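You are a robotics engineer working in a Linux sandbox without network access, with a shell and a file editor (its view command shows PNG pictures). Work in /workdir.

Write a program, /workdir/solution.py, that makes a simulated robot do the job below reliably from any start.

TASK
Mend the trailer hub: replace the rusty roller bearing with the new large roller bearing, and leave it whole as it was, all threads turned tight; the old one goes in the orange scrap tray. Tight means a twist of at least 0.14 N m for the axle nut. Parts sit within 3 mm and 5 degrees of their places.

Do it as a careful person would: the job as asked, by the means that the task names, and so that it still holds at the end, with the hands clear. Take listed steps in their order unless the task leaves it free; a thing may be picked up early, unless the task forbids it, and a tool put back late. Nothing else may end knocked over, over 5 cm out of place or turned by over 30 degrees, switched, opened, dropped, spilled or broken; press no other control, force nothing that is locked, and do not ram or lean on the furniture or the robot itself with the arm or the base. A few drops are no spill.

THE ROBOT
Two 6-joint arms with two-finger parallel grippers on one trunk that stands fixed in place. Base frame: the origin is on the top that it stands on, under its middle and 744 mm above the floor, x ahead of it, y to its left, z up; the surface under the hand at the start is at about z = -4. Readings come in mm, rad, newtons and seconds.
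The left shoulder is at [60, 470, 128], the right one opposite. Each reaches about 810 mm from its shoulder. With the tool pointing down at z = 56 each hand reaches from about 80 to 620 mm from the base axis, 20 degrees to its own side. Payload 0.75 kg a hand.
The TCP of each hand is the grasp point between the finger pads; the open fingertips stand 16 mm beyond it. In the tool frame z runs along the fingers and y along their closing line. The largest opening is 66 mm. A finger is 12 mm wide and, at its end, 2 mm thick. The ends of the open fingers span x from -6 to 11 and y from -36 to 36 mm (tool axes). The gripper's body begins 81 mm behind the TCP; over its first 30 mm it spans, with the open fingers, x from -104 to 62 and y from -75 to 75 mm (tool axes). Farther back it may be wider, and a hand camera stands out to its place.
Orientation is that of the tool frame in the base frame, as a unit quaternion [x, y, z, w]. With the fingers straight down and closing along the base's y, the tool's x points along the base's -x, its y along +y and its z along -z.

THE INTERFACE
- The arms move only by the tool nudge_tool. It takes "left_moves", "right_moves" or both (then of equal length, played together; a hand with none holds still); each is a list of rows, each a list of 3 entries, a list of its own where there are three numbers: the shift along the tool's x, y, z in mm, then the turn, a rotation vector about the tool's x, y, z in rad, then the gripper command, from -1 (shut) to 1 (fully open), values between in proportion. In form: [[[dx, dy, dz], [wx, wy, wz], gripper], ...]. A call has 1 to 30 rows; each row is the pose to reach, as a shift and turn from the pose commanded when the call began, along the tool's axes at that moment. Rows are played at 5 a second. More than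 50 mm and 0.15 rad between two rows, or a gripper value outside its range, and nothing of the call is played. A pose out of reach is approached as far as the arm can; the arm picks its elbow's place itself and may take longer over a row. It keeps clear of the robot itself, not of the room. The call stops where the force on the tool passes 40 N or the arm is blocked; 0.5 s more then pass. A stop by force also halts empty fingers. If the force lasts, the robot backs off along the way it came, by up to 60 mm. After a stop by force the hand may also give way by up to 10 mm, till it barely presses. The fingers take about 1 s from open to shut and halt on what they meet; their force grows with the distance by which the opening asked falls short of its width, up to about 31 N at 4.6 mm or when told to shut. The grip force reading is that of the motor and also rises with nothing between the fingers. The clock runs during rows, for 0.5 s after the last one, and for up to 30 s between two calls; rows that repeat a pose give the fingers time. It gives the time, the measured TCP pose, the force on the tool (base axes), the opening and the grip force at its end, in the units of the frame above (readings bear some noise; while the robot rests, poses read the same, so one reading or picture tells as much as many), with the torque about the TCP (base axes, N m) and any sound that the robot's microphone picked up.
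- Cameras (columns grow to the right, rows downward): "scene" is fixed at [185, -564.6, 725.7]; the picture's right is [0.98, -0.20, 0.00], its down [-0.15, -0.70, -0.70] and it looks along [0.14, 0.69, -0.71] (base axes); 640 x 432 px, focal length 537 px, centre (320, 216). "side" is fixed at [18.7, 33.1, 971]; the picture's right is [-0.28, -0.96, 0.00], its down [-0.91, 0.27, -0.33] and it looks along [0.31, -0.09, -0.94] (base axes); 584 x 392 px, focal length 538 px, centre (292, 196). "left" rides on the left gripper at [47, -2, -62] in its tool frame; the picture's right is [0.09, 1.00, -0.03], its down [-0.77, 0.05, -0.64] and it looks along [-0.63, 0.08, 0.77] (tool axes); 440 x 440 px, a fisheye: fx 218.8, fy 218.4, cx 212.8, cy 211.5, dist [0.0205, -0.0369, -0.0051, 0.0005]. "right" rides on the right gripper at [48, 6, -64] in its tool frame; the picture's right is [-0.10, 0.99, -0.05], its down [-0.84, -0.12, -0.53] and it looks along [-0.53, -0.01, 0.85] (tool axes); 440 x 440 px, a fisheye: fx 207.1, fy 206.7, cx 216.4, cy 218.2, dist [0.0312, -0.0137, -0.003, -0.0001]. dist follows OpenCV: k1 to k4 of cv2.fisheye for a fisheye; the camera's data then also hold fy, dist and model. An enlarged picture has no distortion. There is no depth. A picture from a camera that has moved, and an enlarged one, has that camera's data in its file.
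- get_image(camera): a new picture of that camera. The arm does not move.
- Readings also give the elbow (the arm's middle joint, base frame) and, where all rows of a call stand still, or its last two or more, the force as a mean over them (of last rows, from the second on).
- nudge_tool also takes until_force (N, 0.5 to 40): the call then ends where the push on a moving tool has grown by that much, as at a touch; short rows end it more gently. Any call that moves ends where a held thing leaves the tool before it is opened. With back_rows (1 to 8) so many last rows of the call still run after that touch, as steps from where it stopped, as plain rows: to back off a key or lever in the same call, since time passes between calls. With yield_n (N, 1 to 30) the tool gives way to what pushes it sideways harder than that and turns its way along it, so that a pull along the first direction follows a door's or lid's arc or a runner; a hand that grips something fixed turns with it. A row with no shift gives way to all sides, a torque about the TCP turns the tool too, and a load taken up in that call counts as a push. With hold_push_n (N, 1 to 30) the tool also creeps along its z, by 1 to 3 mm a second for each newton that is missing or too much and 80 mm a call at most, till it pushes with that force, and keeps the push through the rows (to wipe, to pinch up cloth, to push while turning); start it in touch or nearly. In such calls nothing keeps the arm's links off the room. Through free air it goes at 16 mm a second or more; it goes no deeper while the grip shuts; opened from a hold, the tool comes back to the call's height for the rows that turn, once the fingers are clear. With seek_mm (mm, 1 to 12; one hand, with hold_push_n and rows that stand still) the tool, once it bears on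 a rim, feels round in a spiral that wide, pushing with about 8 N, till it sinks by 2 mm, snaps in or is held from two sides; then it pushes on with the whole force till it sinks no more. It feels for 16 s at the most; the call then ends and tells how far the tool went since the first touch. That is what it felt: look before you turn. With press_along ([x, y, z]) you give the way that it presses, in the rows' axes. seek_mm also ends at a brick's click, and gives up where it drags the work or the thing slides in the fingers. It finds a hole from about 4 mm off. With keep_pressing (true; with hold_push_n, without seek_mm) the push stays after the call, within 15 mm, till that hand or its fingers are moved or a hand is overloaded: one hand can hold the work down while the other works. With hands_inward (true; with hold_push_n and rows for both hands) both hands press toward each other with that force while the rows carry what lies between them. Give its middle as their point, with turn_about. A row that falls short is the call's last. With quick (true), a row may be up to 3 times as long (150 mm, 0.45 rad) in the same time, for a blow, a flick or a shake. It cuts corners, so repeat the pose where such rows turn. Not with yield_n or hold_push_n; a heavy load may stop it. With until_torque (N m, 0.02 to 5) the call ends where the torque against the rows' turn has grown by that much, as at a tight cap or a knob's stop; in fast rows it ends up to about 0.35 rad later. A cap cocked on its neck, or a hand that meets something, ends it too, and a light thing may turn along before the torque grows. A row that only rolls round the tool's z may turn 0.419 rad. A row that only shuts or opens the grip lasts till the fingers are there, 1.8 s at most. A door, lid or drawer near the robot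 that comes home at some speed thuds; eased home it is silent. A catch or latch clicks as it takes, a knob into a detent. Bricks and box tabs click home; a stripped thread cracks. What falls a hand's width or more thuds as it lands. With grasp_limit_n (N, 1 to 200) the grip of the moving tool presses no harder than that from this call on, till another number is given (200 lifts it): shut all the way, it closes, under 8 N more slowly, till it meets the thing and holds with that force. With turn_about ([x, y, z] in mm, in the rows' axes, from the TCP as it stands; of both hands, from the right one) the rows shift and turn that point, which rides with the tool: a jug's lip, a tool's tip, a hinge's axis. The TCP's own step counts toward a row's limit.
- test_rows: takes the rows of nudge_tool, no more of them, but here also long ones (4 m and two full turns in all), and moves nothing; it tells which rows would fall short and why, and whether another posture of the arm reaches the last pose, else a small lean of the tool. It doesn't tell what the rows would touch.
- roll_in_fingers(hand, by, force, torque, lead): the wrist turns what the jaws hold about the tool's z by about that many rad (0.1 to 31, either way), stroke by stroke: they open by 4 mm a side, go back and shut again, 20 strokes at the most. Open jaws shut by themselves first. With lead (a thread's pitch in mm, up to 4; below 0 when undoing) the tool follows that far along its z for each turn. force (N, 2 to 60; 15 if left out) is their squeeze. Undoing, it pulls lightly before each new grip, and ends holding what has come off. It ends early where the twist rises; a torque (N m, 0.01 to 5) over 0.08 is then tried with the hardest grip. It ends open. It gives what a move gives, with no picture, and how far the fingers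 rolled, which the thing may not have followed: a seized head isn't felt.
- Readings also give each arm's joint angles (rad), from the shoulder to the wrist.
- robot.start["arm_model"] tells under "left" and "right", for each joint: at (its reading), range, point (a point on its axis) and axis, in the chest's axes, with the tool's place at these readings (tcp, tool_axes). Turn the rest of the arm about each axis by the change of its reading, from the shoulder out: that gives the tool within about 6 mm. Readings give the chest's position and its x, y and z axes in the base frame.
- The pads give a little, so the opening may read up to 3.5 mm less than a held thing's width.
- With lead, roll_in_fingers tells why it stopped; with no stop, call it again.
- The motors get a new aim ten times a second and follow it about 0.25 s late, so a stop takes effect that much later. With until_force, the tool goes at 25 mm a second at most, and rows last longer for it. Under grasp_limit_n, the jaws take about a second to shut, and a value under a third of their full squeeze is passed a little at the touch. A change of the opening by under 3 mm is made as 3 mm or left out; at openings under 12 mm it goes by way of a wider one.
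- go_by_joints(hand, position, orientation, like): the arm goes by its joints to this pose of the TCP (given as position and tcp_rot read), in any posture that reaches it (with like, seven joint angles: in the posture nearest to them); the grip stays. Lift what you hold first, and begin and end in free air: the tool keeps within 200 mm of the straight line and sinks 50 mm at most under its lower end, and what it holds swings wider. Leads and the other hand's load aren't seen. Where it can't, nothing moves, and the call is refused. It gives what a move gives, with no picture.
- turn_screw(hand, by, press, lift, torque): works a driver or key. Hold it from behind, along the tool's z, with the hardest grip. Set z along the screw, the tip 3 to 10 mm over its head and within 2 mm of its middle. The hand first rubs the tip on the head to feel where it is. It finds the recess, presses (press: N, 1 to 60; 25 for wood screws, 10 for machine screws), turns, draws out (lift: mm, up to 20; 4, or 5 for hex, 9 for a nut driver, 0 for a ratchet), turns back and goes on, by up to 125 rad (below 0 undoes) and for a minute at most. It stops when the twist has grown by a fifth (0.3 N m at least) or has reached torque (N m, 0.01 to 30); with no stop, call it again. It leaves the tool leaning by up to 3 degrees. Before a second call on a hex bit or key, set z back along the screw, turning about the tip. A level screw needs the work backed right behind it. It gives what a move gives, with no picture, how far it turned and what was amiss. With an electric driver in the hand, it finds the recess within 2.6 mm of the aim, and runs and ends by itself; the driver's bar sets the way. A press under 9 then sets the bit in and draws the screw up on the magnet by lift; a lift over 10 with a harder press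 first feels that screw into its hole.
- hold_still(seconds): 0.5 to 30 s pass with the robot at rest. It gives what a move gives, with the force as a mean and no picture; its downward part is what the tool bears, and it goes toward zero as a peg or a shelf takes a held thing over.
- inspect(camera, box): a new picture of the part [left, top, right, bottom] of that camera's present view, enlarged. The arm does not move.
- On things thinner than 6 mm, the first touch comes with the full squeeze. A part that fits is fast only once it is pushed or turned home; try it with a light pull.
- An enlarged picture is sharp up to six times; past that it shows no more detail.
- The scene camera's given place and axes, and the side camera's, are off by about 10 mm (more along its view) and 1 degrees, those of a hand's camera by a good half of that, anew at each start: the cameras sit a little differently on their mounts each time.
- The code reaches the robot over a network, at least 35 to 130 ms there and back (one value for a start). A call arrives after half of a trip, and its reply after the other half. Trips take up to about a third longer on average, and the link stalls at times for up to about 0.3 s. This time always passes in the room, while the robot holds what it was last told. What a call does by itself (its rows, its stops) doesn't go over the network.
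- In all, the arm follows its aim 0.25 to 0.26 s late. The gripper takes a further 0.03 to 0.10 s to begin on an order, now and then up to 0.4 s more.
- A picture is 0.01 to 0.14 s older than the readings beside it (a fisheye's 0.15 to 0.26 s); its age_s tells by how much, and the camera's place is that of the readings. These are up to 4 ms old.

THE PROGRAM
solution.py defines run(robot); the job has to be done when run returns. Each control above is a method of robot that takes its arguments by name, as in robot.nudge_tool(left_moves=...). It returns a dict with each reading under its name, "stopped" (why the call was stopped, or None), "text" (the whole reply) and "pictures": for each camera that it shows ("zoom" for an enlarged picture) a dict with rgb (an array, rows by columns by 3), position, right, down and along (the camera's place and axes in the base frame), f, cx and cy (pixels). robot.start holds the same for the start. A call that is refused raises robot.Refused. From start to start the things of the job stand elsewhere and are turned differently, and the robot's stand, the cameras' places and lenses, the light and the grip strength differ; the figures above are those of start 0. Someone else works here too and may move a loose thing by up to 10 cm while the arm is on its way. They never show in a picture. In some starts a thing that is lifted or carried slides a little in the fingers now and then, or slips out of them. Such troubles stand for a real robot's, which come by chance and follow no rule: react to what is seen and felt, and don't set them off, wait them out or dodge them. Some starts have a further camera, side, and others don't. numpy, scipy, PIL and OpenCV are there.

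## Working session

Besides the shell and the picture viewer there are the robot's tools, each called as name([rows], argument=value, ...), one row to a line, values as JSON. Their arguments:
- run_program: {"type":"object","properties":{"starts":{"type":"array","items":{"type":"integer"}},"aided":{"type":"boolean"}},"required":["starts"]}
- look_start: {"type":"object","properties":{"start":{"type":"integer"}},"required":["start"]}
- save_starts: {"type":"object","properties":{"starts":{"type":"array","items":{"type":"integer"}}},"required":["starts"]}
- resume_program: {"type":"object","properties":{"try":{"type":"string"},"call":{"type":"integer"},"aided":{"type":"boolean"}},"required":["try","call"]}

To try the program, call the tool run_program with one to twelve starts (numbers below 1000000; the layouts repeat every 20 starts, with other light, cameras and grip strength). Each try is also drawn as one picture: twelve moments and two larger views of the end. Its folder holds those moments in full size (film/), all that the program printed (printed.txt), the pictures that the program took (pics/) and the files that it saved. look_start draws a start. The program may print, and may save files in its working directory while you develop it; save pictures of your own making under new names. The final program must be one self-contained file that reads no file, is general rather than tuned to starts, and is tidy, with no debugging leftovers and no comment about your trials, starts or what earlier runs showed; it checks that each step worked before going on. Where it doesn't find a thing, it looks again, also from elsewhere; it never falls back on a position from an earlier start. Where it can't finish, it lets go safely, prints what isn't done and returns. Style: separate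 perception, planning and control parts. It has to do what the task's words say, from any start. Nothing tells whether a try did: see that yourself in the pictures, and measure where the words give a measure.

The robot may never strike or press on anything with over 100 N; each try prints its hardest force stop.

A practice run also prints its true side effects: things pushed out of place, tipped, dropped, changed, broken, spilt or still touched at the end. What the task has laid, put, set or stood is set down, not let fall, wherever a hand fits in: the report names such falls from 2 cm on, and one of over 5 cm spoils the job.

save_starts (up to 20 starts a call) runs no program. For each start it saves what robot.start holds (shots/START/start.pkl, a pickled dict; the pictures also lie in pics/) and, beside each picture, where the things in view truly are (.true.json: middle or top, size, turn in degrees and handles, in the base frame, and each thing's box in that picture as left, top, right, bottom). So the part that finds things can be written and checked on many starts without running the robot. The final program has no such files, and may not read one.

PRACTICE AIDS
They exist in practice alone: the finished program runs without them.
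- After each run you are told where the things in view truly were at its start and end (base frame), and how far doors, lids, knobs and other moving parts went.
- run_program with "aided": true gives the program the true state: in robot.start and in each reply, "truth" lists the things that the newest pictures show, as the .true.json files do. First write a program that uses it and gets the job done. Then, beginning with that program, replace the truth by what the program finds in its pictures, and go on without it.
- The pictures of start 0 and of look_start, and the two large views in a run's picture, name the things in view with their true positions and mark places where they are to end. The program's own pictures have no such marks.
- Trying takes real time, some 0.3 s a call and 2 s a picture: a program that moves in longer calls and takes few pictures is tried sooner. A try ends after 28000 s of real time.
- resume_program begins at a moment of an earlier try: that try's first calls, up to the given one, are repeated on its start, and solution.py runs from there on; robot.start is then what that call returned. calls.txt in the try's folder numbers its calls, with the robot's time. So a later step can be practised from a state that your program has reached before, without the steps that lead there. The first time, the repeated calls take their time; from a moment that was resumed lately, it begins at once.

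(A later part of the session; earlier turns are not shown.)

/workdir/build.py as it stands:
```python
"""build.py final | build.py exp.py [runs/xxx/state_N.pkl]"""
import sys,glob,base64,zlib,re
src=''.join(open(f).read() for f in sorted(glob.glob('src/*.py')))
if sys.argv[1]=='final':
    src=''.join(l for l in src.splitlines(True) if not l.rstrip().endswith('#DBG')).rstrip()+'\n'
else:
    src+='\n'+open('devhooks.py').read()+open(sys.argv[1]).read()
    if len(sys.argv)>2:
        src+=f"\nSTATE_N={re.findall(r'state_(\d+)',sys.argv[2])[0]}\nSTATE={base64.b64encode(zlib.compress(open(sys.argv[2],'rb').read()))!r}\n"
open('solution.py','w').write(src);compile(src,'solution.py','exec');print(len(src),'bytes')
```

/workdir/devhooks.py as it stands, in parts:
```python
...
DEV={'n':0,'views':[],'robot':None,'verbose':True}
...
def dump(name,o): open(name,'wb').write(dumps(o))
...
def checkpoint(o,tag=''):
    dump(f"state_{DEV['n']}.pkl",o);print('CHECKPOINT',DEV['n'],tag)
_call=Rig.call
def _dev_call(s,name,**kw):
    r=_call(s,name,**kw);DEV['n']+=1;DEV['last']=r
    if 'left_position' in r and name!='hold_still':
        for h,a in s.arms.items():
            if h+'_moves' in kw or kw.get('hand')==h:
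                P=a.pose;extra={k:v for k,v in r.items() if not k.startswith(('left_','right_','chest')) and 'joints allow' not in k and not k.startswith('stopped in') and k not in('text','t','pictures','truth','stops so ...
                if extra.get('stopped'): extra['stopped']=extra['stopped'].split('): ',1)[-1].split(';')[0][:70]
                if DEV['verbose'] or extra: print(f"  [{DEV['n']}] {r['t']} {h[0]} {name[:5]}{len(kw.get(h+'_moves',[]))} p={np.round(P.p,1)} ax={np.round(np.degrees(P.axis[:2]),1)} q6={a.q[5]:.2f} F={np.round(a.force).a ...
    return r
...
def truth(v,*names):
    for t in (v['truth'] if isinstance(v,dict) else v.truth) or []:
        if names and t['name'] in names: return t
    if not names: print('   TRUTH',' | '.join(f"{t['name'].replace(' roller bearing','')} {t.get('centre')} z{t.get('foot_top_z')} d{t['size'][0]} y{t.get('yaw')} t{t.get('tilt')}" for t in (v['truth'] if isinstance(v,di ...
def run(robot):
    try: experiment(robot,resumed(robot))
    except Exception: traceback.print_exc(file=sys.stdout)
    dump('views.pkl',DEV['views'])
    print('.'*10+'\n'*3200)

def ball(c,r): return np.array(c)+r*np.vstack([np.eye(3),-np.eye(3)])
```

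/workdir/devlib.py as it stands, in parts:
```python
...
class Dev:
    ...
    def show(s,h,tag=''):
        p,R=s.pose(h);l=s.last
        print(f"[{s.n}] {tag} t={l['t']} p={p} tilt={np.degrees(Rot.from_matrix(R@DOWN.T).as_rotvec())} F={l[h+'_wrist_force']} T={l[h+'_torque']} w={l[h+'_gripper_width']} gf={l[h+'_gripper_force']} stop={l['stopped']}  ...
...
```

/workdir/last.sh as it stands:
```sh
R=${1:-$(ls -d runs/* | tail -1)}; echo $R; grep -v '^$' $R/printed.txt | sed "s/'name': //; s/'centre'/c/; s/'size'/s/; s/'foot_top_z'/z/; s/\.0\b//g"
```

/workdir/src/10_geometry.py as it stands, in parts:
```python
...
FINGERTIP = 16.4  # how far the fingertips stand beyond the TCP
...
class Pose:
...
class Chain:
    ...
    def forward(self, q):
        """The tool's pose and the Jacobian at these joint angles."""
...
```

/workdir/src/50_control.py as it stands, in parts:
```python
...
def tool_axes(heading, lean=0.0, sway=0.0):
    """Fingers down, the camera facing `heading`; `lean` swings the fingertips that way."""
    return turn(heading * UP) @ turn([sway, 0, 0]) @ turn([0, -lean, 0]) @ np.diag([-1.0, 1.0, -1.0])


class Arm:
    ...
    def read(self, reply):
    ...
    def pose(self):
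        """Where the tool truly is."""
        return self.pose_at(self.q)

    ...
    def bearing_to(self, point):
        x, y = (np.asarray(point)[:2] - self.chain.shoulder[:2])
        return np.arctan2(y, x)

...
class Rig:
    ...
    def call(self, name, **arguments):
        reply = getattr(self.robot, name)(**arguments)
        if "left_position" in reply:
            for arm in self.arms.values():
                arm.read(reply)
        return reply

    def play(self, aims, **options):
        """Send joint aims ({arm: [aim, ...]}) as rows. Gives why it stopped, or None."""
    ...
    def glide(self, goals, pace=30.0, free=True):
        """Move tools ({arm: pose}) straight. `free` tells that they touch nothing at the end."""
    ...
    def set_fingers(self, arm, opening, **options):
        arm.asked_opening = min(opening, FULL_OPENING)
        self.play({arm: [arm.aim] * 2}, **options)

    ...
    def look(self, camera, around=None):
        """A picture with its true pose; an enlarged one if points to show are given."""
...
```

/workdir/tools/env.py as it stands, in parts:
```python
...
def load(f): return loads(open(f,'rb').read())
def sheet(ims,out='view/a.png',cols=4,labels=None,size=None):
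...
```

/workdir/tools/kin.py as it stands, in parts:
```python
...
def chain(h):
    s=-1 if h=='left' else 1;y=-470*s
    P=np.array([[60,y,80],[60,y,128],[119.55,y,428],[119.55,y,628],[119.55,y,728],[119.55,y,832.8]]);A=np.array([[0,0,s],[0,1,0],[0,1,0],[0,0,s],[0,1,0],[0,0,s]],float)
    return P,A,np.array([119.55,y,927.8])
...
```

```bash
cd /workdir && bash last.sh; cat > tools/show.py <<'E'
# show.py [run] first last cols size
exec(open('tools/env.py').read())
a=sys.argv[1:]
R=a.pop(0) if a and a[0].startswith('runs') else sorted(glob.glob('runs/*'))[-1]
V=load(R+'/views.pkl');print(len(V))
sel=eval('np.r_['+a[0]+']') if a and a[0]!='all' else range(len(V))
sel=[k for k in sel if k<len(V)]
sheet([V[k].rgb for k in sel],cols=int(a[1]) if len(a)>1 else 5,size=int(a[2]) if len(a)>2 else 280,labels=[f'{k}:{V[k].n}' for k in sel])
E
python3 tools/show.py
```

```text
runs/008_start3
  [102] 130.6 l nudge16 p=[290.4 109.9 200.6] ax=[  7.4 -26.2] q6=-0.35 F=[-3  4 -2] Tz=0 w=66 
  [103] 132.5 l nudge6 p=[299.2 100.7 110.3] ax=[ 11.3 -39.3] q6=-1.17 F=[ 1 -1  3] Tz=-0.13 w=66 
   TRUTH large [226,-174,7] z[-1,16] d45 y-15 t0 | trailer hub [332,-76,71] z[43,99] d109 y-94 t0 | small [332,-76,101] z[92,110] d37 y-94 t0 | dust cap [332,-76,118] z[101,135] d51 y-94 t0
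  [106] 135.1 r nudge3 p=[334.2 -74.7 154.4] ax=[-0.1  0. ] q6=0.01 F=[1 2 2] Tz=-0.03 w=66 
  [107] 136.3 r nudge3 p=[334.3 -74.6 153.3] ax=[-0.1  0.1] q6=0.01 F=[1 1 3] Tz=0 w=66 
  [108] 138.3 r nudge6 p=[333.9 -76.4 121.4] ax=[-0.2 -0.3] q6=0.01 F=[1 2 3] Tz=-0.04 w=66 
   TRUTH large [226,-174,7] z[-1,16] d45 y-15 t0 | trailer hub [332,-76,71] z[43,99] d109 y-94 t0 | small [332,-76,101] z[92,110] d37 y-94 t0 | dust cap [332,-76,118] z[101,135] d51 y-94 t0
CHECKPOINT 110 
  [111] 141.1 r nudge2 p=[334.  -76.5 121.2] ax=[-0.2 -0.3] q6=0.01 F=[-1  0  1] Tz=-0.01 w=55.9 
   TRUTH large [226,-174,7] z[-1,16] d45 y-15 t0 | trailer hub [332,-76,71] z[43,99] d109 y-94 t0 | small [332,-76,101] z[92,110] d37 y-94 t0 | dust cap [332,-76,118] z[101,135] d51 y-94 t0
  [114] 144.2 r nudge2 p=[334.1 -76.4 120.7] ax=[ 0.  -0.5] q6=0.01 F=[-1 -3  6] Tz=-0.03 w=49.9 {'heard': 'pop'}
   TRUTH large [226,-174,7] z[-1,16] d45 y-15 t0 | trailer hub [332,-76,71] z[43,99] d109 y-94 t0 | small [332,-76,101] z[92,110] d37 y-94 t0 | dust cap [332,-76,118] z[101,136] d51 y-93 t0
[ 0.   -1.84 -1.3  -0.01  0.04  0.  ] [  0.   -42.68 -19.86   0.     9.8    0.  ]
  [117] 146.9 r nudge3 p=[333.9 -76.1 120.9] ax=[-0.2 -0.4] q6=0.01 F=[ -2  -2 -20] Tz=-0.05 w=49.9 
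   TRUTH large [226,-174,7] z[-1,16] d45 y-15 t0 | trailer hub [332,-76,71] z[43,99] d109 y-94 t0 | small [332,-76,101] z[92,110] d37 y-94 t0 | dust cap [332,-76,118] z[101,136] d51 y-93 t0
  [120] 149.5 r nudge3 p=[333.8 -76.2 122.5] ax=[-0.2 -0.6] q6=0.01 F=[ -4  -4 -26] Tz=0.01 w=49.9 {'heard': 'snap'}
   TRUTH large [226,-174,7] z[-1,16] d45 y-15 t0 | trailer hub [332,-76,71] z[43,99] d109 y-94 t0 | small [332,-76,101] z[92,110] d37 y-94 t0 | dust cap [332,-76,119] z[101,136] d51 y-92 t0
  [123] 152.2 r nudge3 p=[333.9 -76.5 123.7] ax=[-0.4 -0.6] q6=0.00 F=[ -3  -5 -24] Tz=0.04 w=49.9 
   TRUTH large [226,-174,7] z[-1,16] d45 y-15 t0 | trailer hub [332,-76,71] z[43,99] d109 y-94 t0 | small [332,-76,101] z[92,110] d37 y-94 t0 | dust cap [332,-76,119] z[101,136] d51 y-92 t0
  [126] 154.8 r nudge3 p=[333.6 -76.5 124.7] ax=[-0.5 -0.6] q6=0.00 F=[ -5  -8 -23] Tz=0 w=49.7 
   TRUTH large [226,-174,7] z[-1,16] d45 y-15 t0 | trailer hub [332,-76,71] z[43,99] d109 y-94 t0 | small [332,-76,101] z[92,110] d37 y-94 t0 | dust cap [332,-76,119] z[102,136] d51 y-91 t0
  [129] 157.4 r nudge3 p=[333.7 -76.1 125.4] ax=[-0.5 -0.6] q6=0.01 F=[ -5  -5 -23] Tz=-0.01 w=49.7 
   TRUTH large [226,-174,7] z[-1,16] d45 y-15 t0 | trailer hub [332,-76,71] z[43,99] d109 y-94 t0 | small [332,-76,101] z[92,110] d37 y-94 t0 | dust cap [332,-76,119] z[102,136] d51 y-91 t0
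  [132] 160 r nudge3 p=[333.9 -75.9 126.3] ax=[-0.3 -0.5] q6=0.01 F=[ -2  -6 -19] Tz=-0.03 w=49.7 
   TRUTH large [226,-174,7] z[-1,16] d45 y-15 t0 | trailer hub [332,-76,71] z[43,99] d109 y-94 t0 | small [332,-76,101] z[92,110] d37 y-94 t0 | dust cap [332,-76,119] z[102,137] d51 y-90 t0
  [135] 162.6 r nudge3 p=[334.4 -75.5 128. ] ax=[-0.3 -0.5] q6=0.01 F=[ -6  -8 -19] Tz=0.04 w=49.7 
   TRUTH large [226,-174,7] z[-1,16] d45 y-15 t0 | trailer hub [332,-76,71] z[43,99] d109 y-94 t0 | small [332,-76,101] z[92,110] d37 y-94 t0 | dust cap [332,-76,119] z[102,137] d51 y-89 t0
  [138] 165.2 r nudge3 p=[335.2 -74.2 130.5] ax=[-0.2 -0.1] q6=0.00 F=[ -2  -1 -15] Tz=0.01 w=49.2 
   TRUTH large [226,-174,7] z[-1,16] d45 y-15 t0 | trailer hub [332,-76,71] z[43,99] d109 y-94 t0 | small [332,-76,101] z[92,110] d37 y-94 t0 | dust cap [332,-76,119] z[102,137] d51 y-86 t0
  [141] 168.3 r nudge5 p=[335.2 -74.7 134.1] ax=[-0.4 -0.4] q6=0.02 F=[ -3  -5 -30] Tz=0 w=48.5 
   TRUTH large [226,-174,7] z[-1,16] d45 y-15 t0 | trailer hub [332,-76,71] z[43,99] d109 y-94 t0 | small [332,-76,101] z[92,110] d37 y-94 t0 | dust cap [332,-76,120] z[102,137] d51 y-83 t0
  [144] 171.3 r nudge5 p=[334.7 -74.7 134.7] ax=[-0.7 -0.9] q6=0.01 F=[ -2  -5 -33] Tz=0.03 w=48.5 
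   TRUTH large [226,-174,7] z[-1,16] d45 y-15 t0 | trailer hub [332,-76,71] z[43,99] d109 y-94 t0 | small [332,-76,101] z[92,110] d37 y-94 t0 | dust cap [332,-76,120] z[102,137] d51 y-82 t1
  [147] 174.3 r nudge5 p=[334.8 -74.5 135. ] ax=[-0.6 -1. ] q6=0.02 F=[  1  -2 -27] Tz=0.05 w=48.2 
   TRUTH large [226,-174,7] z[-1,16] d45 y-15 t0 | trailer hub [332,-76,71] z[43,99] d109 y-94 t0 | small [332,-76,101] z[92,110] d37 y-94 t0 | dust cap [332,-76,120] z[102,137] d51 y-82 t1
  [150] 177.3 r nudge5 p=[334.9 -74.8 135.2] ax=[-0.6 -1.1] q6=0.01 F=[ -3  -8 -26] Tz=-0.02 w=48.5 
   TRUTH large [226,-174,7] z[-1,16] d45 y-15 t0 | trailer hub [332,-76,71] z[43,99] d109 y-94 t0 | small [332,-76,101] z[92,110] d37 y-94 t0 | dust cap [332,-76,120] z[102,137] d51 y-82 t1
CHECKPOINT 152 
..........
16
```

View /workdir/view/a.png

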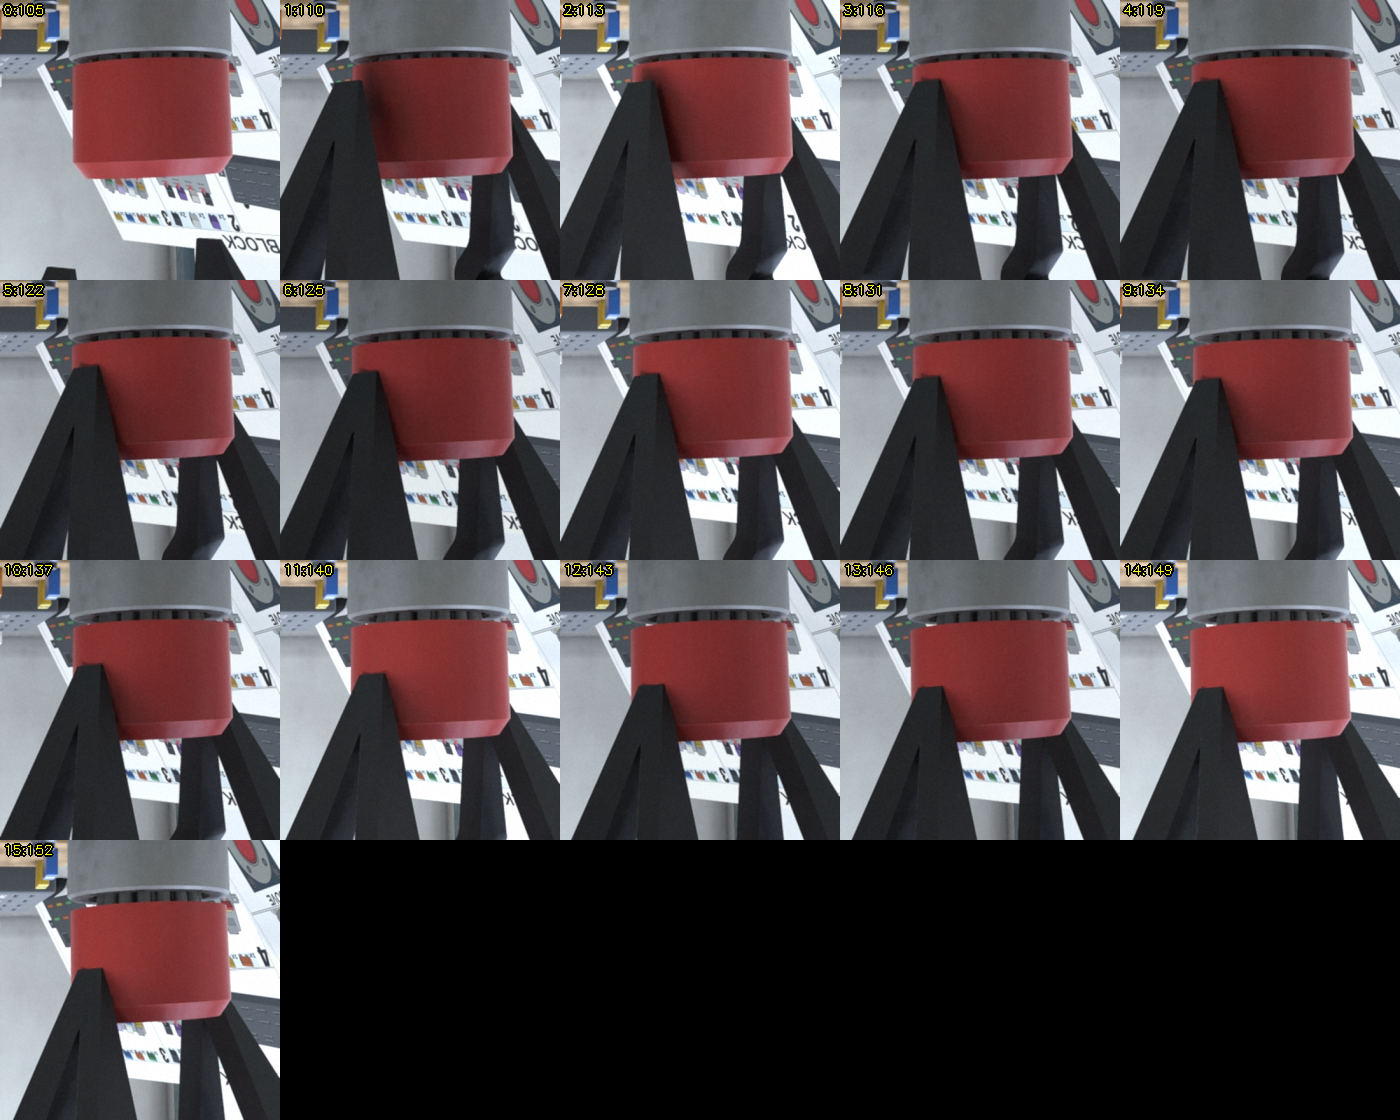

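```bash
cd /workdir && sed -n 110,122p runs/008_start3/calls.txt | cut -c1-600; python3 - <<'E'
s=open('devhooks.py').read()
s=s.replace("    r=_call(s,name,**kw);DEV['n']+=1;DEV['last']=r\n","    r=_call(s,name,**kw);DEV['n']+=1;DEV['last']=r\n    DEV.setdefault('log',[]).append((DEV['n'],name,kw,{k:v for k,v in r.items() if k!='pictures'},{h:(a.aim.copy(),a.q.copy()) for h,a in s.arms.items()}))\n")
s=s.replace("    dump('views.pkl',DEV['views'])\n","    dump('views.pkl',DEV['views']);dump('log.pkl',DEV.get('log'))\n")
s=s.replace("w={a.opening}\"","w={a.opening} g={r[h+'_gripper_force']}\"")
open('devhooks.py','w').write(s)
E
cat > exp.py <<'E'
KP=np.array([43,265,227,78,37,10.4])
def experiment(robot,rig):
    A,B=rig.arms['right'],rig.arms['left']
    c=np.array([333.2,-76.6,0]);hd=A.bearing_to(c);R=tool_axes(hd)
    def at(p,z,x=2.5): return Pose(np.r_[p[:2],z+FINGERTIP]-R[:,0]*x,R)
    def see():
        rig.at_rest=True;v=rig.look('left',ball(c+[0,0,120],42));t=truth(v,'dust cap')
        J=A.chain.forward(A.q)[1]
        print('      err',(A.aim-A.q)*1000,'Kp*err',KP*(A.aim-A.q),'JtF',J.T@np.r_[A.force/1000,A.torque],t['foot_top_z'],t['yaw'])
    see()
    rig.set_fingers(A,0);see();print(DEV['log'][-2][3]['text'])
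    aim0=A.aim.copy();J=A.chain.forward(A.q+A.offsets)[1]
    per=J[2]/1000/KP
    z0=A.pose.p[2]
    for F in range(8,90,8):
        if rig.play({A:[aim0+per*(F-k) for k in (4,2,0)]}): break
        see()
        if A.pose.p[2]>z0+12: break
    rig.call('hold_still',seconds=3);see()
    rig.call('hold_still',seconds=10);see()
E
python3 build.py exp.py runs/008_start3/state_110.pkl
```

```text
110 139.6 s inspect
111 141.1 s nudge_tool
112 142.3 s hold_still
113 142.4 s inspect
114 144.2 s nudge_tool
115 145.4 s hold_still
116 145.6 s inspect
117 146.9 s nudge_tool
118 148.2 s hold_still
119 148.3 s inspect
120 149.5 s nudge_tool
121 150.8 s hold_still
122 150.9 s inspect
42048 bytes
```

resume_program(try="008_start3", call=110, aided=true)

```text
start 3: the program ran to its end; ended at 167 s after 23 calls; force stops 0; side effects: hb cap is still touched; picture: runs/009_start3/film.png
truly, at the start (base frame, mm): large roller bearing middle [226.0, -174.0, 7.0], turned -15.0 degrees; trailer hub middle [332.0, -76.0, 71.0], turned -94.0 degrees; dust cap middle [332.0, -76.0, 118.0], turned -94.0 degrees; scrap top [312.0, 167.0, 3.0], turned -109.0 degrees; orange scrap tray middle [312.0, 167.0, 13.0], turned -109.0 degrees; trailer hub leaflet middle [511.0, -171.0, 124.0], turned -88.0 degrees; orange blade fuse middle [295.0, -464.0, 24.0], turned -90.0 degrees; green blade fuse middle [250.0, -464.0, 24.0], turned -90.0 degrees; blue blade fuse middle [339.0, -465.0, 24.0], turned -90.0 degrees; orange blade fuse middle [206.0, -464.0, 24.0], turned -90.0 degrees; fuse stand middle [272.0, -496.0, 9.0], turned -90.0 degrees; red blade fuse middle [294.0, -527.0, 24.0], turned -90.0 degrees; yellow blade fuse middle [250.0, -527.0, 24.0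], turned -90.0 degrees; yellow blade fuse middle [339.0, -527.0, 24.0], turned -90.0 degrees; green blade fuse middle [205.0, -527.0, 24.0], turned -90.0 degrees
truly, at the end (base frame, mm): large roller bearing middle [226.0, -174.0, 7.0], turned -15.0 degrees; trailer hub middle [332.0, -76.0, 71.0], turned -94.0 degrees; small roller bearing middle [332.0, -76.0, 101.0], turned -94.0 degrees; dust cap middle [332.0, -76.0, 119.0], turned -83.0 degrees; scrap top [312.0, 167.0, 3.0], turned -109.0 degrees; orange scrap tray middle [312.0, 167.0, 13.0], turned -109.0 degrees; trailer hub leaflet middle [511.0, -171.0, 124.0], turned -88.0 degrees; blue blade fuse middle [339.0, -465.0, 24.0], turned -90.0 degrees; orange blade fuse middle [295.0, -464.0, 24.0], turned -90.0 degrees; green blade fuse middle [250.0, -464.0, 24.0], turned -90.0 degrees; orange blade fuse middle [206.0, -464.0, 24.0], turned -90.0 degrees
```

```bash
cd /workdir && bash last.sh
```

```text
runs/009_start3
      err [ -0.99  -0.   -10.87  -1.26   4.98  -5.04] Kp*err [-0.04 -0.   -2.47 -0.1   0.18 -0.05] JtF [-0.02 -0.97 -0.36  0.06  0.26  0.04] [101, 135] -94
  [112] 141.4 r nudge2 p=[334.  -76.3 120.8] ax=[-0.1 -0.4] q6=0.02 F=[ 0 -1  1] Tz=-0.12 w=49.9 g=33.1 
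      err [ -2.02  -1.29 -10.31   0.98   4.95  -6.78] Kp*err [-0.09 -0.34 -2.34  0.08  0.18 -0.07] JtF [-0.12 -0.32  0.02  0.19  0.19  0.11] [101, 135] -94
t: 141.4
left_position: [283.1, 96.1, 105]
left_tcp_rot: [0.569, 0.735, -0.226, 0.29]
left_wrist_force: [0.6, 0.8, 1.2]
left_mean force: [0.56, -0.06, 2.31]
left_torque: [0.04, 0.14, -0.14]
left_gripper_width: 66
left_gripper_force: 0.1
left_joint angles: [0.906, 0.016, 0, 2.183, 0.892, 0.363, -1.168]
left_elbow: [100.1, 419.2, 427.1]
right_position: [339.6, -81.8, 120.3]
right_tcp_rot: [-0.467, 0.883, -0.045, -0.003]
right_wrist_force: [-0.5, -0.7, 0.7]
right_mean force: [-0.78, -0.51, 1.21]
right_torque: [0.09, 0.15, -0.12]
right_gripper_width: 49.9
right_gripper_force: 33.1
right_joint angles: [0.979, 0.48, 0, 1.25, -0.077, 1.461, 0.016]
right_elbow: [167.1, -311.1, 367.1]
right joints allow a turn about the tool's z of: [2.967, -2.967]
chest position: [-0.1, -0.1, 128]
chest axes: [[1, 0, 0], [0, 1, 0], [0, 0, 1]]
  [114] 142.8 r nudge3 p=[334.  -76.1 120.7] ax=[-0.1 -0.4] q6=0.01 F=[ -3  -5 -10] Tz=-0.04 w=49.9 g=32.9 {'heard': 'pop'}
      err [ -2.17 -17.49 -18.55   0.96   3.6   -2.63] Kp*err [-0.09 -4.64 -4.21  0.07  0.13 -0.03] JtF [-0.28  4.65  4.2  -0.01  0.96  0.06] [101, 136] -93
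  [116] 144.2 r nudge3 p=[334.  -76.  120.7] ax=[-0.2 -0.5] q6=0.01 F=[ -7  -6 -17] Tz=0.03 w=49.9 g=33 
      err [ -2.22 -33.03 -27.48   0.36   2.47  -0.06] Kp*err [-0.1  -8.75 -6.24  0.03  0.09 -0.  ] JtF [ 0.92  8.24  7.1   0.54  1.55 -0.01] [101, 136] -93
  [118] 145.5 r nudge3 p=[334.  -76.  121.2] ax=[-0.4 -0.5] q6=0.00 F=[ -6 -10 -24] Tz=0.04 w=49.9 g=33 {'heard': 'snap'}
      err [ -1.23 -49.66 -33.08  -1.84  -3.1    4.06] Kp*err [ -0.05 -13.16  -7.51  -0.14  -0.11   0.04] JtF [-0.2  11.4   9.66  0.2   2.09 -0.03] [101, 136] -93
  [120] 146.9 r nudge3 p=[334.  -75.7 122.6] ax=[-0.3 -0.5] q6=0.01 F=[ -9 -11 -24] Tz=0.03 w=49.9 g=32.5 {'heard': 'pop'}
      err [ -1.85 -64.69 -38.22  -1.25  -7.73   3.91] Kp*err [ -0.08 -17.14  -8.68  -0.1   -0.29   0.04] JtF [ 0.33 11.76 10.35  0.5   2.5  -0.02] [101, 136] -93
  [122] 148.3 r nudge3 p=[334.5 -75.1 124. ] ax=[-0.3 -0.5] q6=0.00 F=[-10 -12 -21] Tz=0.04 w=49.7 g=32.2 
      err [ -1.87 -80.03 -42.96  -0.94 -10.5    4.  ] Kp*err [ -0.08 -21.21  -9.75  -0.07  -0.39   0.04] JtF [ 0.49  9.96  9.54  0.55  2.78 -0.04] [101, 136] -92
  [124] 149.7 r nudge3 p=[334.9 -73.8 126.7] ax=[-0.2 -0.2] q6=0.00 F=[ -8 -10 -25] Tz=-0.06 w=49.7 g=31.9 
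      err [ -2.35 -94.44 -44.7   -2.12 -14.34   4.08] Kp*err [ -0.1  -25.03 -10.15  -0.17  -0.53   0.04] JtF [ 0.6  11.86 10.11  0.63  2.26  0.07] [101, 137] -91
  [126] 151.1 r nudge3 p=[336.1 -72.2 129.6] ax=[0.1 0.1] q6=0.01 F=[ -6  -8 -24] Tz=-0.02 w=49.7 g=32.1 
      err [  -2.32 -109.53  -44.69   -1.46  -16.32    0.04] Kp*err [ -0.1  -29.03 -10.15  -0.11  -0.6    0.  ] JtF [ 0.26 11.67  9.32  0.41  1.79  0.02] [101, 137] -89
  [128] 152.7 r nudge3 p=[338.6 -69.5 134.4] ax=[0.5 1. ] q6=0.01 F=[ -4  -5 -14] Tz=0.02 w=48.5 g=28.5 
      err [  -0.2  -124.01  -39.49   -4.54  -15.87    2.08] Kp*err [ -0.01 -32.86  -8.96  -0.35  -0.59   0.02] JtF [ 0.46  6.87  5.67  0.46  1.26 -0.02] [101, 137] -85
      err [  -2.17 -123.88  -37.77    0.15  -15.42   -1.39] Kp*err [ -0.09 -32.83  -8.57   0.01  -0.57  -0.01] JtF [0.35 7.18 4.54 0.34 0.23 0.04] [102, 136] -85
      err [  -3.11 -123.89  -35.63    1.99  -13.53   -3.04] Kp*err [ -0.13 -32.83  -8.09   0.16  -0.5   -0.03] JtF [ 0.31  5.66  4.01  0.21  0.47 -0.04] [102, 137] -83
..........
```

```bash
cd /workdir && cat > exp.py <<'E'
KP=np.array([43,265,227,78,37,10.4])
def experiment(robot,rig):
    A,B=rig.arms['right'],rig.arms['left']
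    c=np.array([333.2,-76.6,0]);hd=A.bearing_to(c);R=tool_axes(hd)
    def at(p,z,x=2.5): return Pose(np.r_[p[:2],z+FINGERTIP]-R[:,0]*x,R)
    def see():
        rig.at_rest=True;v=rig.look('left',ball(c+[0,0,120],42));t=truth(v,'dust cap')
        J=A.chain.forward(A.q)[1]
        print('      q',(A.q-q0)*1000,'T',A.torque,t['centre'],t['foot_top_z'],t['yaw'],t['tilt'])
    q0=A.q.copy()
    rig.glide({A:at(c,119)},4);q0=A.q.copy();see()
    rig.set_fingers(A,0,grasp_limit_n=14);see()
    z0=A.pose.p[2]
    for push in (4,8,12,16):
        r=rig.call('nudge_tool',right_moves=[[[0,0,0],[0,0,0],-1]]*15,hold_push_n=push,press_along=[0,0,-1],yield_n=2);see()
        if A.pose.p[2]>z0+12: break
    print(r['text'][-400:])
    if A.pose.p[2]<z0+12:
      for push in (8,12):
        r=rig.call('nudge_tool',right_moves=[[[0,0,0],[0,0,0.25*np.sin(k*np.pi/5)],-1] for k in range(1,21)],hold_push_n=push,press_along=[0,0,-1],grasp_limit_n=200);see()
        if A.pose.p[2]>z0+12: break
E
python3 build.py exp.py runs/008_start3/state_110.pkl
```

```text
42226 bytes
```

resume_program(try="008_start3", call=110, aided=true)

```text
start 3: the program ran to its end; ended at 154 s after 10 calls; force stops 0; side effects: none; picture: runs/010_start3/film.png
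truly, at the start (base frame, mm): large roller bearing middle [226.0, -174.0, 7.0], turned -15.0 degrees; trailer hub middle [332.0, -76.0, 71.0], turned -94.0 degrees; dust cap middle [332.0, -76.0, 118.0], turned -94.0 degrees; scrap top [312.0, 167.0, 3.0], turned -109.0 degrees; orange scrap tray middle [312.0, 167.0, 13.0], turned -109.0 degrees; trailer hub leaflet middle [511.0, -171.0, 124.0], turned -88.0 degrees; orange blade fuse middle [295.0, -464.0, 24.0], turned -90.0 degrees; green blade fuse middle [250.0, -464.0, 24.0], turned -90.0 degrees; blue blade fuse middle [339.0, -465.0, 24.0], turned -90.0 degrees; orange blade fuse middle [206.0, -464.0, 24.0], turned -90.0 degrees; fuse stand middle [272.0, -496.0, 9.0], turned -90.0 degrees; red blade fuse middle [294.0, -527.0, 24.0], turned -90.0 degrees; yellow blade fuse middle [250.0, -527.0, 24.0], turned -90.0 degrees; yellow blade fuse middle [339.0, -527.0, 24.0], turned -90.0 degrees; green blade fuse middle [205.0, -527.0, 24.0], turned -90.0 degrees
truly, at the end (base frame, mm): large roller bearing middle [226.0, -174.0, 7.0], turned -15.0 degrees; trailer hub middle [332.0, -76.0, 71.0], turned -94.0 degrees; small roller bearing middle [332.0, -76.0, 101.0], turned -94.0 degrees; dust cap middle [332.0, -76.0, 118.0], turned -88.0 degrees; scrap top [312.0, 167.0, 3.0], turned -109.0 degrees; orange scrap tray middle [312.0, 167.0, 13.0], turned -109.0 degrees; trailer hub leaflet middle [511.0, -171.0, 124.0], turned -88.0 degrees; blue blade fuse middle [339.0, -465.0, 24.0], turned -90.0 degrees; orange blade fuse middle [295.0, -464.0, 24.0], turned -90.0 degrees; green blade fuse middle [250.0, -464.0, 24.0], turned -90.0 degrees
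```

```bash
cd /workdir && bash last.sh; python3 tools/show.py
```

```text
runs/010_start3
  [111] 141.5 r nudge6 p=[335.8 -73.9 139.2] ax=[0.2 0.2] q6=0.01 F=[ 0 -2 -4] Tz=0.01 w=66 g=0 
      q [0. 0. 0. 0. 0. 0.] T [ 0.17 -0.13  0.01] [332, -76, 118] [101, 135] -94 0
  [113] 144.4 r nudge2 p=[335.9 -73.8 139.2] ax=[0.2 0.2] q6=0.01 F=[ 2  2 -1] Tz=-0.04 w=50.2 g=12.4 
      q [-0.08  0.27 -0.55  0.09  0.28  2.23] T [-0.15 -0.13 -0.04] [332, -76, 118] [101, 136] -94 0
  [115] 148.2 r nudge15 p=[335.2 -74.2 142.9] ax=[-0.  -0.1] q6=0.01 F=[-2 -2 -8] Tz=0.05 w=49.9 g=11.6 {'heard': 'pop'}
      q [  0.64   0.61 -13.5    0.02  18.64   2.77] T [ 0.04 -0.06  0.05] [332, -76, 118] [101, 136] -90 0
  [117] 149.9 r nudge15 p=[336.1 -72.9 150.6] ax=[0.5 0.4] q6=0.01 F=[-1  0  0] Tz=-0.02 w=36.2 g=0.1 {'stopped': 'the held thing left the tool', 'heard': 'snap'}
      q [  1.34  -4.74 -30.48  -1.85  29.04   0.7 ] T [-0.02 -0.02 -0.02] [332, -76, 118] [101, 136] -88 0
  [119] 153.7 r nudge15 p=[332.4 -69.5 228.4] ax=[0.5 0.5] q6=0.01 F=[-6 -8 -5] Tz=-0.02 w=0 g=15.1 
      q [  11.51   22.58 -336.36   -2.11  305.22   -1.38] T [ 0.15 -0.08 -0.02] [332, -76, 118] [101, 136] -88 0
 -5]
right_mean force: [-3.84, -6.21, -3.33]
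right_torque: [0.15, -0.08, -0.02]
right_gripper_width: 0
right_gripper_force: 15.1
right_joint angles: [0.99, 0.497, 0, 0.86, -0.077, 1.813, 0.005]
right_elbow: [167, -307.1, 363.1]
right joints allow a turn about the tool's z of: [2.967, -2.967]
chest position: [-0.1, -0.1, 128]
chest axes: [[1, 0, 0], [0, 1, 0], [0, 0, 1]]
..........
5
```

View /workdir/view/a.png

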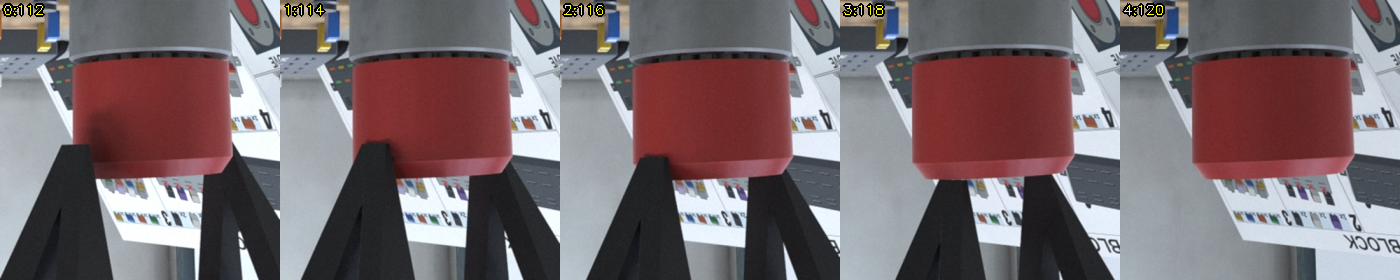

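```bash
cd /workdir && cat > exp.py <<'E'
def experiment(robot,rig):
    A,B=rig.arms['right'],rig.arms['left']
    c=np.array([333.2,-76.6,0]);hd=A.bearing_to(c);R=tool_axes(hd)
    def at(p,z,x=2.5): return Pose(np.r_[p[:2],z+FINGERTIP]-R[:,0]*x,R)
    def see():
        rig.at_rest=True;v=rig.look('left',ball(c+[0,0,115],32));t=truth(v,'dust cap')
        print('      q',(A.q-q0)*1000,'T',A.torque,t['centre'],t['foot_top_z'],t['yaw'],t['tilt'])
    q0=A.q.copy();see()
    rig.set_fingers(A,0);see()
    z0=A.pose.p[2]
    for push in (6,10,14,18,22,26,30,30):
        r=rig.call('nudge_tool',right_moves=[[[0,0,0],[0,0,0],-1]]*15,hold_push_n=push,press_along=[0,0,-1],yield_n=2);see()
        if A.pose.p[2]>z0+24: break
E
python3 build.py exp.py runs/008_start3/state_110.pkl
```

```text
41818 bytes
```

resume_program(try="008_start3", call=110, aided=true)

```text
start 3: the program ran to its end; ended at 170 s after 19 calls; force stops 1, the hardest at 40 N; side effects: hb cap is still touched; picture: runs/011_start3/film.png
truly, at the start (base frame, mm): large roller bearing middle [226.0, -174.0, 7.0], turned -15.0 degrees; trailer hub middle [332.0, -76.0, 71.0], turned -94.0 degrees; dust cap middle [332.0, -76.0, 118.0], turned -94.0 degrees; scrap top [312.0, 167.0, 3.0], turned -109.0 degrees; orange scrap tray middle [312.0, 167.0, 13.0], turned -109.0 degrees; trailer hub leaflet middle [511.0, -171.0, 124.0], turned -88.0 degrees; orange blade fuse middle [295.0, -464.0, 24.0], turned -90.0 degrees; green blade fuse middle [250.0, -464.0, 24.0], turned -90.0 degrees; blue blade fuse middle [339.0, -465.0, 24.0], turned -90.0 degrees; orange blade fuse middle [206.0, -464.0, 24.0], turned -90.0 degrees; fuse stand middle [272.0, -496.0, 9.0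], turned -90.0 degrees; red blade fuse middle [294.0, -527.0, 24.0], turned -90.0 degrees; yellow blade fuse middle [250.0, -527.0, 24.0], turned -90.0 degrees; yellow blade fuse middle [339.0, -527.0, 24.0], turned -90.0 degrees; green blade fuse middle [205.0, -527.0, 24.0], turned -90.0 degrees
truly, at the end (base frame, mm): large roller bearing middle [226.0, -174.0, 7.0], turned -15.0 degrees; trailer hub middle [332.0, -76.0, 71.0], turned -94.0 degrees; small roller bearing middle [332.0, -76.0, 101.0], turned -94.0 degrees; dust cap middle [332.0, -76.0, 120.0], turned -83.0 degrees; scrap top [312.0, 167.0, 3.0], turned -109.0 degrees; orange scrap tray middle [312.0, 167.0, 13.0], turned -109.0 degrees; trailer hub leaflet middle [511.0, -171.0, 124.0], turned -88.0 degrees; blue blade fuse middle [339.0, -465.0, 24.0], turned -90.0 degrees; orange blade fuse middle [295.0, -464.0, 24.0], turned -90.0 degrees; green blade fuse middle [250.0, -464.0, 24.0], turned -90.0 degrees; orange blade fuse middle [206.0, -464.0, 24.0], turned -90.0 degrees; fuse stand middle [272.0, -496.0, 9.0], turned -90.0 degrees
```

```bash
cd /workdir && bash last.sh; python3 tools/show.py
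```

```text
runs/011_start3
      q [0. 0. 0. 0. 0. 0.] T [-0.03  0.1  -0.05] [332, -76, 118] [101, 135] -94 0
  [112] 141.6 r nudge2 p=[334.  -76.4 120.9] ax=[-0.1 -0.4] q6=0.02 F=[ 0 -1  0] Tz=-0.13 w=49.9 g=32.3 
      q [ 0.95  1.1  -0.5  -2.27  0.17  1.71] T [-0.02  0.07 -0.13] [332, -76, 118] [101, 135] -94 0
  [114] 145.4 r nudge15 p=[334.  -76.2 120.9] ax=[-0.5 -0.9] q6=0.01 F=[ 1 -2 -9] Tz=-0.03 w=49.9 g=32.9 {'heard': 'pop'}
      q [  1.21  10.36 -15.82  -2.51  17.57  -7.51] T [ 0.02 -0.19 -0.03] [332, -76, 118] [101, 136] -93 0
  [116] 149.2 r nudge15 p=[333.9 -76.4 121. ] ax=[-0.7 -1.3] q6=0.01 F=[  0  -2 -13] Tz=-0.01 w=49.9 g=32.3 {'heard': 'snap'}
      q [  1.23  14.68 -23.44  -2.58  28.3   -8.91] T [ 0.1  -0.1  -0.01] [332, -76, 119] [101, 137] -93 1
  [118] 153 r nudge15 p=[333.7 -76.5 121.6] ax=[-1.2 -1.9] q6=0.01 F=[ -1  -1 -18] Tz=-0.04 w=49.9 g=32.7 
      q [  0.99  23.87 -40.35  -1.71  49.04  -8.79] T [ 0.15 -0.03 -0.04] [332, -76, 119] [101, 137] -93 1
  [120] 156.8 r nudge15 p=[333.8 -76.6 122.4] ax=[-1.3 -2.3] q6=0.00 F=[  0  -2 -23] Tz=0.03 w=49.7 g=32.5 
      q [  1.64  28.74 -50.96  -3.81  61.88 -11.02] T [ 0.16 -0.19  0.03] [332, -76, 119] [101, 137] -92 1
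  [122] 160.6 r nudge15 p=[332.5 -78.1 128.6] ax=[-1.9 -3.2] q6=0.00 F=[ -3  -7 -22] Tz=0 w=49.2 g=30.8 
      q [  1.96  33.82 -79.52  -3.85 105.54 -11.24] T [ 0.05 -0.14  0.  ] [332, -76, 119] [102, 137] -88 0
  [124] 164.4 r nudge15 p=[332.  -78.1 136.1] ax=[-2.5 -4. ] q6=0.00 F=[ -7 -13 -30] Tz=-0.02 w=48.5 g=28.4 
      q [   3.02   43.64 -120.34   -4.08  153.7   -11.95] T [ 0.13  0.   -0.02] [332, -76, 119] [102, 137] -83 0
  [126] 168.1 r nudge15 p=[332.  -77.9 137.3] ax=[-3.  -4.8] q6=0.00 F=[ -8 -14 -36] Tz=0 w=48.5 g=28 
      q [   3.27   56.93 -145.5    -4.34  181.23  -12.46] T [ 0.06 -0.04  0.  ] [332, -76, 120] [102, 138] -83 1
  [128] 170.2 r nudge15 p=[332.2 -78.1 137.6] ax=[-3.  -4.8] q6=0.00 F=[2 3 6] Tz=0.01 w=48.5 g=28.6 {'stopped': 'the force on the tool passed its limit at 40 N (the readings are from '}
      q [   3.03   57.24 -146.95   -4.85  183.23  -11.91] T [0.02 0.09 0.01] [332, -76, 120] [102, 138] -83 1
..........
10
```

View /workdir/view/a.png

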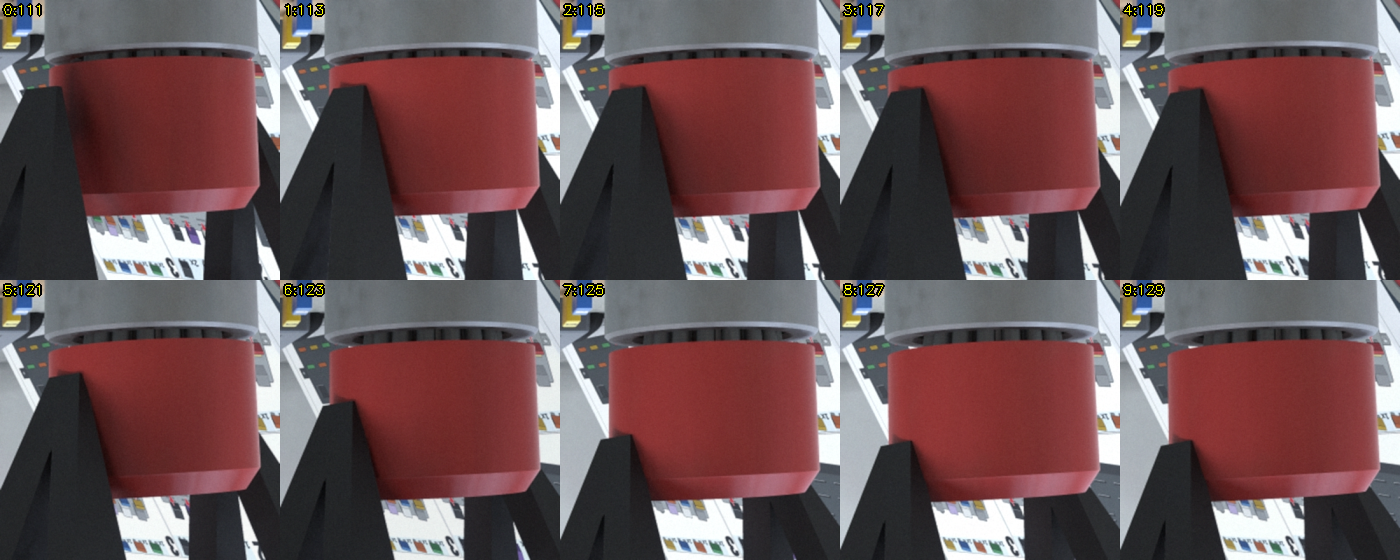

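```bash
cd /workdir && cat > exp.py <<'E'
KP=np.array([43,265,227,78,37,10.4])
def experiment(robot,rig):
    A,B=rig.arms['right'],rig.arms['left']
    c=np.array([333.2,-76.6,0]);hd=A.bearing_to(c);R=tool_axes(hd)
    def at(p,z,x=2.5): return Pose(np.r_[p[:2],z+FINGERTIP]-R[:,0]*x,R)
    def see():
        rig.at_rest=True;v=rig.look('left',ball(c+[0,0,115],32));t=truth(v,'dust cap')
        print('      q',(A.q-q0)*1000,'err',(A.aim-A.q)*1000,t['centre'],t['foot_top_z'],t['yaw'],t['tilt'])
    rig.glide({A:at(c,135)},8);rig.glide({A:at(c,119)},4)
    q0=A.q.copy();see();checkpoint(rig)
    rig.set_fingers(A,0);see()
    z0=A.pose.p[2]
    aim0=A.aim.copy();J=A.chain.forward(A.q+A.offsets)[1]
    per=J[2]/1000/KP
    for F in (10,20,28,0):
        if rig.play({A:[A.aim+(aim0+per*F-A.aim)*k for k in (.4,.8,1)]}): break
        see()
    for F in (10,20,28,36,0):
        if rig.play({A:[A.aim+(aim0+per*F-A.aim)*min(1,k/3)+np.eye(6)[5]*0.3*np.sin(k*np.pi/6) for k in range(1,25)]}): break
        see()
        if A.pose.p[2]>z0+12: break
E
python3 build.py exp.py runs/008_start3/state_110.pkl
```

```text
42142 bytes
```

resume_program(try="008_start3", call=110, aided=true)

```text
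start 3: the program ran to its end; ended at 151 s after 14 calls; force stops 0; side effects: hb cap is still touched; picture: runs/012_start3/film.png
truly, at the start (base frame, mm): large roller bearing middle [226.0, -174.0, 7.0], turned -15.0 degrees; trailer hub middle [332.0, -76.0, 71.0], turned -94.0 degrees; dust cap middle [332.0, -76.0, 118.0], turned -94.0 degrees; scrap top [312.0, 167.0, 3.0], turned -109.0 degrees; orange scrap tray middle [312.0, 167.0, 13.0], turned -109.0 degrees; trailer hub leaflet middle [511.0, -171.0, 124.0], turned -88.0 degrees; orange blade fuse middle [295.0, -464.0, 24.0], turned -90.0 degrees; green blade fuse middle [250.0, -464.0, 24.0], turned -90.0 degrees; blue blade fuse middle [339.0, -465.0, 24.0], turned -90.0 degrees; orange blade fuse middle [206.0, -464.0, 24.0], turned -90.0 degrees; fuse stand middle [272.0, -496.0, 9.0], turned -90.0 degrees; red blade fuse middle [294.0, -527.0, 24.0], turned -90.0 degrees; yellow blade fuse middle [250.0, -527.0, 24.0], turned -90.0 degrees; yellow blade fuse middle [339.0, -527.0, 24.0], turned -90.0 degrees; green blade fuse middle [205.0, -527.0, 24.0], turned -90.0 degrees
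truly, at the end (base frame, mm): large roller bearing middle [226.0, -174.0, 7.0], turned -15.0 degrees; trailer hub middle [332.0, -76.0, 71.0], turned -94.0 degrees; small roller bearing middle [332.0, -76.0, 101.0], turned -94.0 degrees; dust cap middle [332.0, -76.0, 118.0], turned -93.0 degrees; scrap top [312.0, 167.0, 3.0], turned -109.0 degrees; orange scrap tray middle [312.0, 167.0, 13.0], turned -109.0 degrees; trailer hub leaflet middle [511.0, -171.0, 124.0], turned -88.0 degrees; blue blade fuse middle [339.0, -465.0, 24.0], turned -90.0 degrees; orange blade fuse middle [295.0, -464.0, 24.0], turned -90.0 degrees; green blade fuse middle [250.0, -464.0, 24.0], turned -90.0 degrees; orange blade fuse middle [206.0, -464.0, 24.0], turned -90.0 degrees; fuse stand middle [272.0, -496.0, 9.0], turned -90.0 degrees
```

```bash
cd /workdir && bash last.sh; python3 tools/show.py
```

```text
runs/012_start3
  [111] 141.5 r nudge6 p=[335.6 -73.3 155.3] ax=[0.2 0.2] q6=0.01 F=[ 0 -2 -4] Tz=0 w=66 g=0 
  [112] 143.5 r nudge7 p=[334.1 -74.3 134. ] ax=[-0. -0.] q6=0.01 F=[2 2 2] Tz=-0.04 w=66 g=0.1 
      q [0. 0. 0. 0. 0. 0.] err [ 1.63 -1.37 -6.   -1.31  4.19 -1.19] [332, -76, 118] [101, 135] -94 0
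CHECKPOINT 113 
  [114] 145.3 r nudge2 p=[334.8 -75.  131.9] ax=[ 0.1 -0.5] q6=0.01 F=[1 0 0] Tz=-0.11 w=49.9 g=33.2 
      q [ 0.22  4.4  -0.01 -5.2   0.99  0.95] err [ 1.42 -5.77 -5.99  3.89  3.2  -2.14] [332, -76, 118] [101, 135] -94 0
  [116] 146.7 r nudge3 p=[335. -75. 132.] ax=[-0.  -0.5] q6=0.01 F=[-2 -3 -7] Tz=-0.03 w=49.9 g=32.5 {'heard': 'pop'}
      q [-0.51  5.26 -1.69 -4.17  2.52  1.3 ] err [  2.15 -25.09 -17.37   2.7    2.    -2.49] [332, -76, 118] [101, 136] -94 0
  [118] 148.1 r nudge3 p=[334.9 -74.8 131.8] ax=[-0.  -0.5] q6=0.01 F=[ -4  -6 -13] Tz=0.05 w=49.9 g=32.9 
      q [-0.27  6.31 -2.76 -3.93  3.31 -2.22] err [  1.9  -44.61 -29.37   2.32   1.54   1.03] [332, -76, 118] [101, 136] -93 0
  [120] 149.4 r nudge3 p=[334.9 -74.8 132.9] ax=[-0.1 -0.5] q6=0.01 F=[ -7  -8 -20] Tz=-0.01 w=49.9 g=33.1 {'heard': 'snap'}
      q [-0.32  6.54 -6.8  -3.63  7.87 -1.31] err [  1.95 -59.6  -35.78   1.89  -2.76   0.12] [332, -76, 118] [101, 136] -93 0
  [122] 150.8 r nudge3 p=[335.  -75.2 133.5] ax=[ 0.  -0.4] q6=0.01 F=[ 2  2 12] Tz=-0.12 w=49.9 g=33.1 
      q [-0.84  3.78 -4.49 -4.2   6.52  0.43] err [ 2.48 -5.15 -1.51  2.89 -2.33 -1.62] [332, -76, 118] [101, 136] -93 0
Traceback (most recent call last):
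  File "solution.py", line 813, in run
    try: experiment(robot,resumed(robot))
         ~~~~~~~~~~^^^^^^^^^^^^^^^^^^^^^^
  File "solution.py", line 837, in experiment
    if rig.play({A:[A.aim+(aim0+per*F-A.aim)*min(1,k/3)+np.eye(6)[5]*0.3*np.sin(k*np.pi/6) for k in range(1,25)]}): break
       ~~~~~~~~^^^^^^^^^^^^^^^^^^^^^^^^^^^^^^^^^^^^^^^^^^^^^^^^^^^^^^^^^^^^^^^^^^^^^^^^^^^^^^^^^^^^^^^^^^^^^^^^^^^
  File "solution.py", line 649, in play
    stopped = self.call("nudge_tool", **moves, **options)["stopped"]
              ~~~~~~~~~^^^^^^^^^^^^^^^^^^^^^^^^^^^^^^^^^^
  File "solution.py", line 794, in _dev_call
    r=_call(s,name,**kw);DEV['n']+=1;DEV['last']=r
  File "solution.py", line 636, in call
    reply = getattr(self.robot, name)(**arguments)
Refused: row 1 steps farther than a row can; nothing moved
..........
6
```

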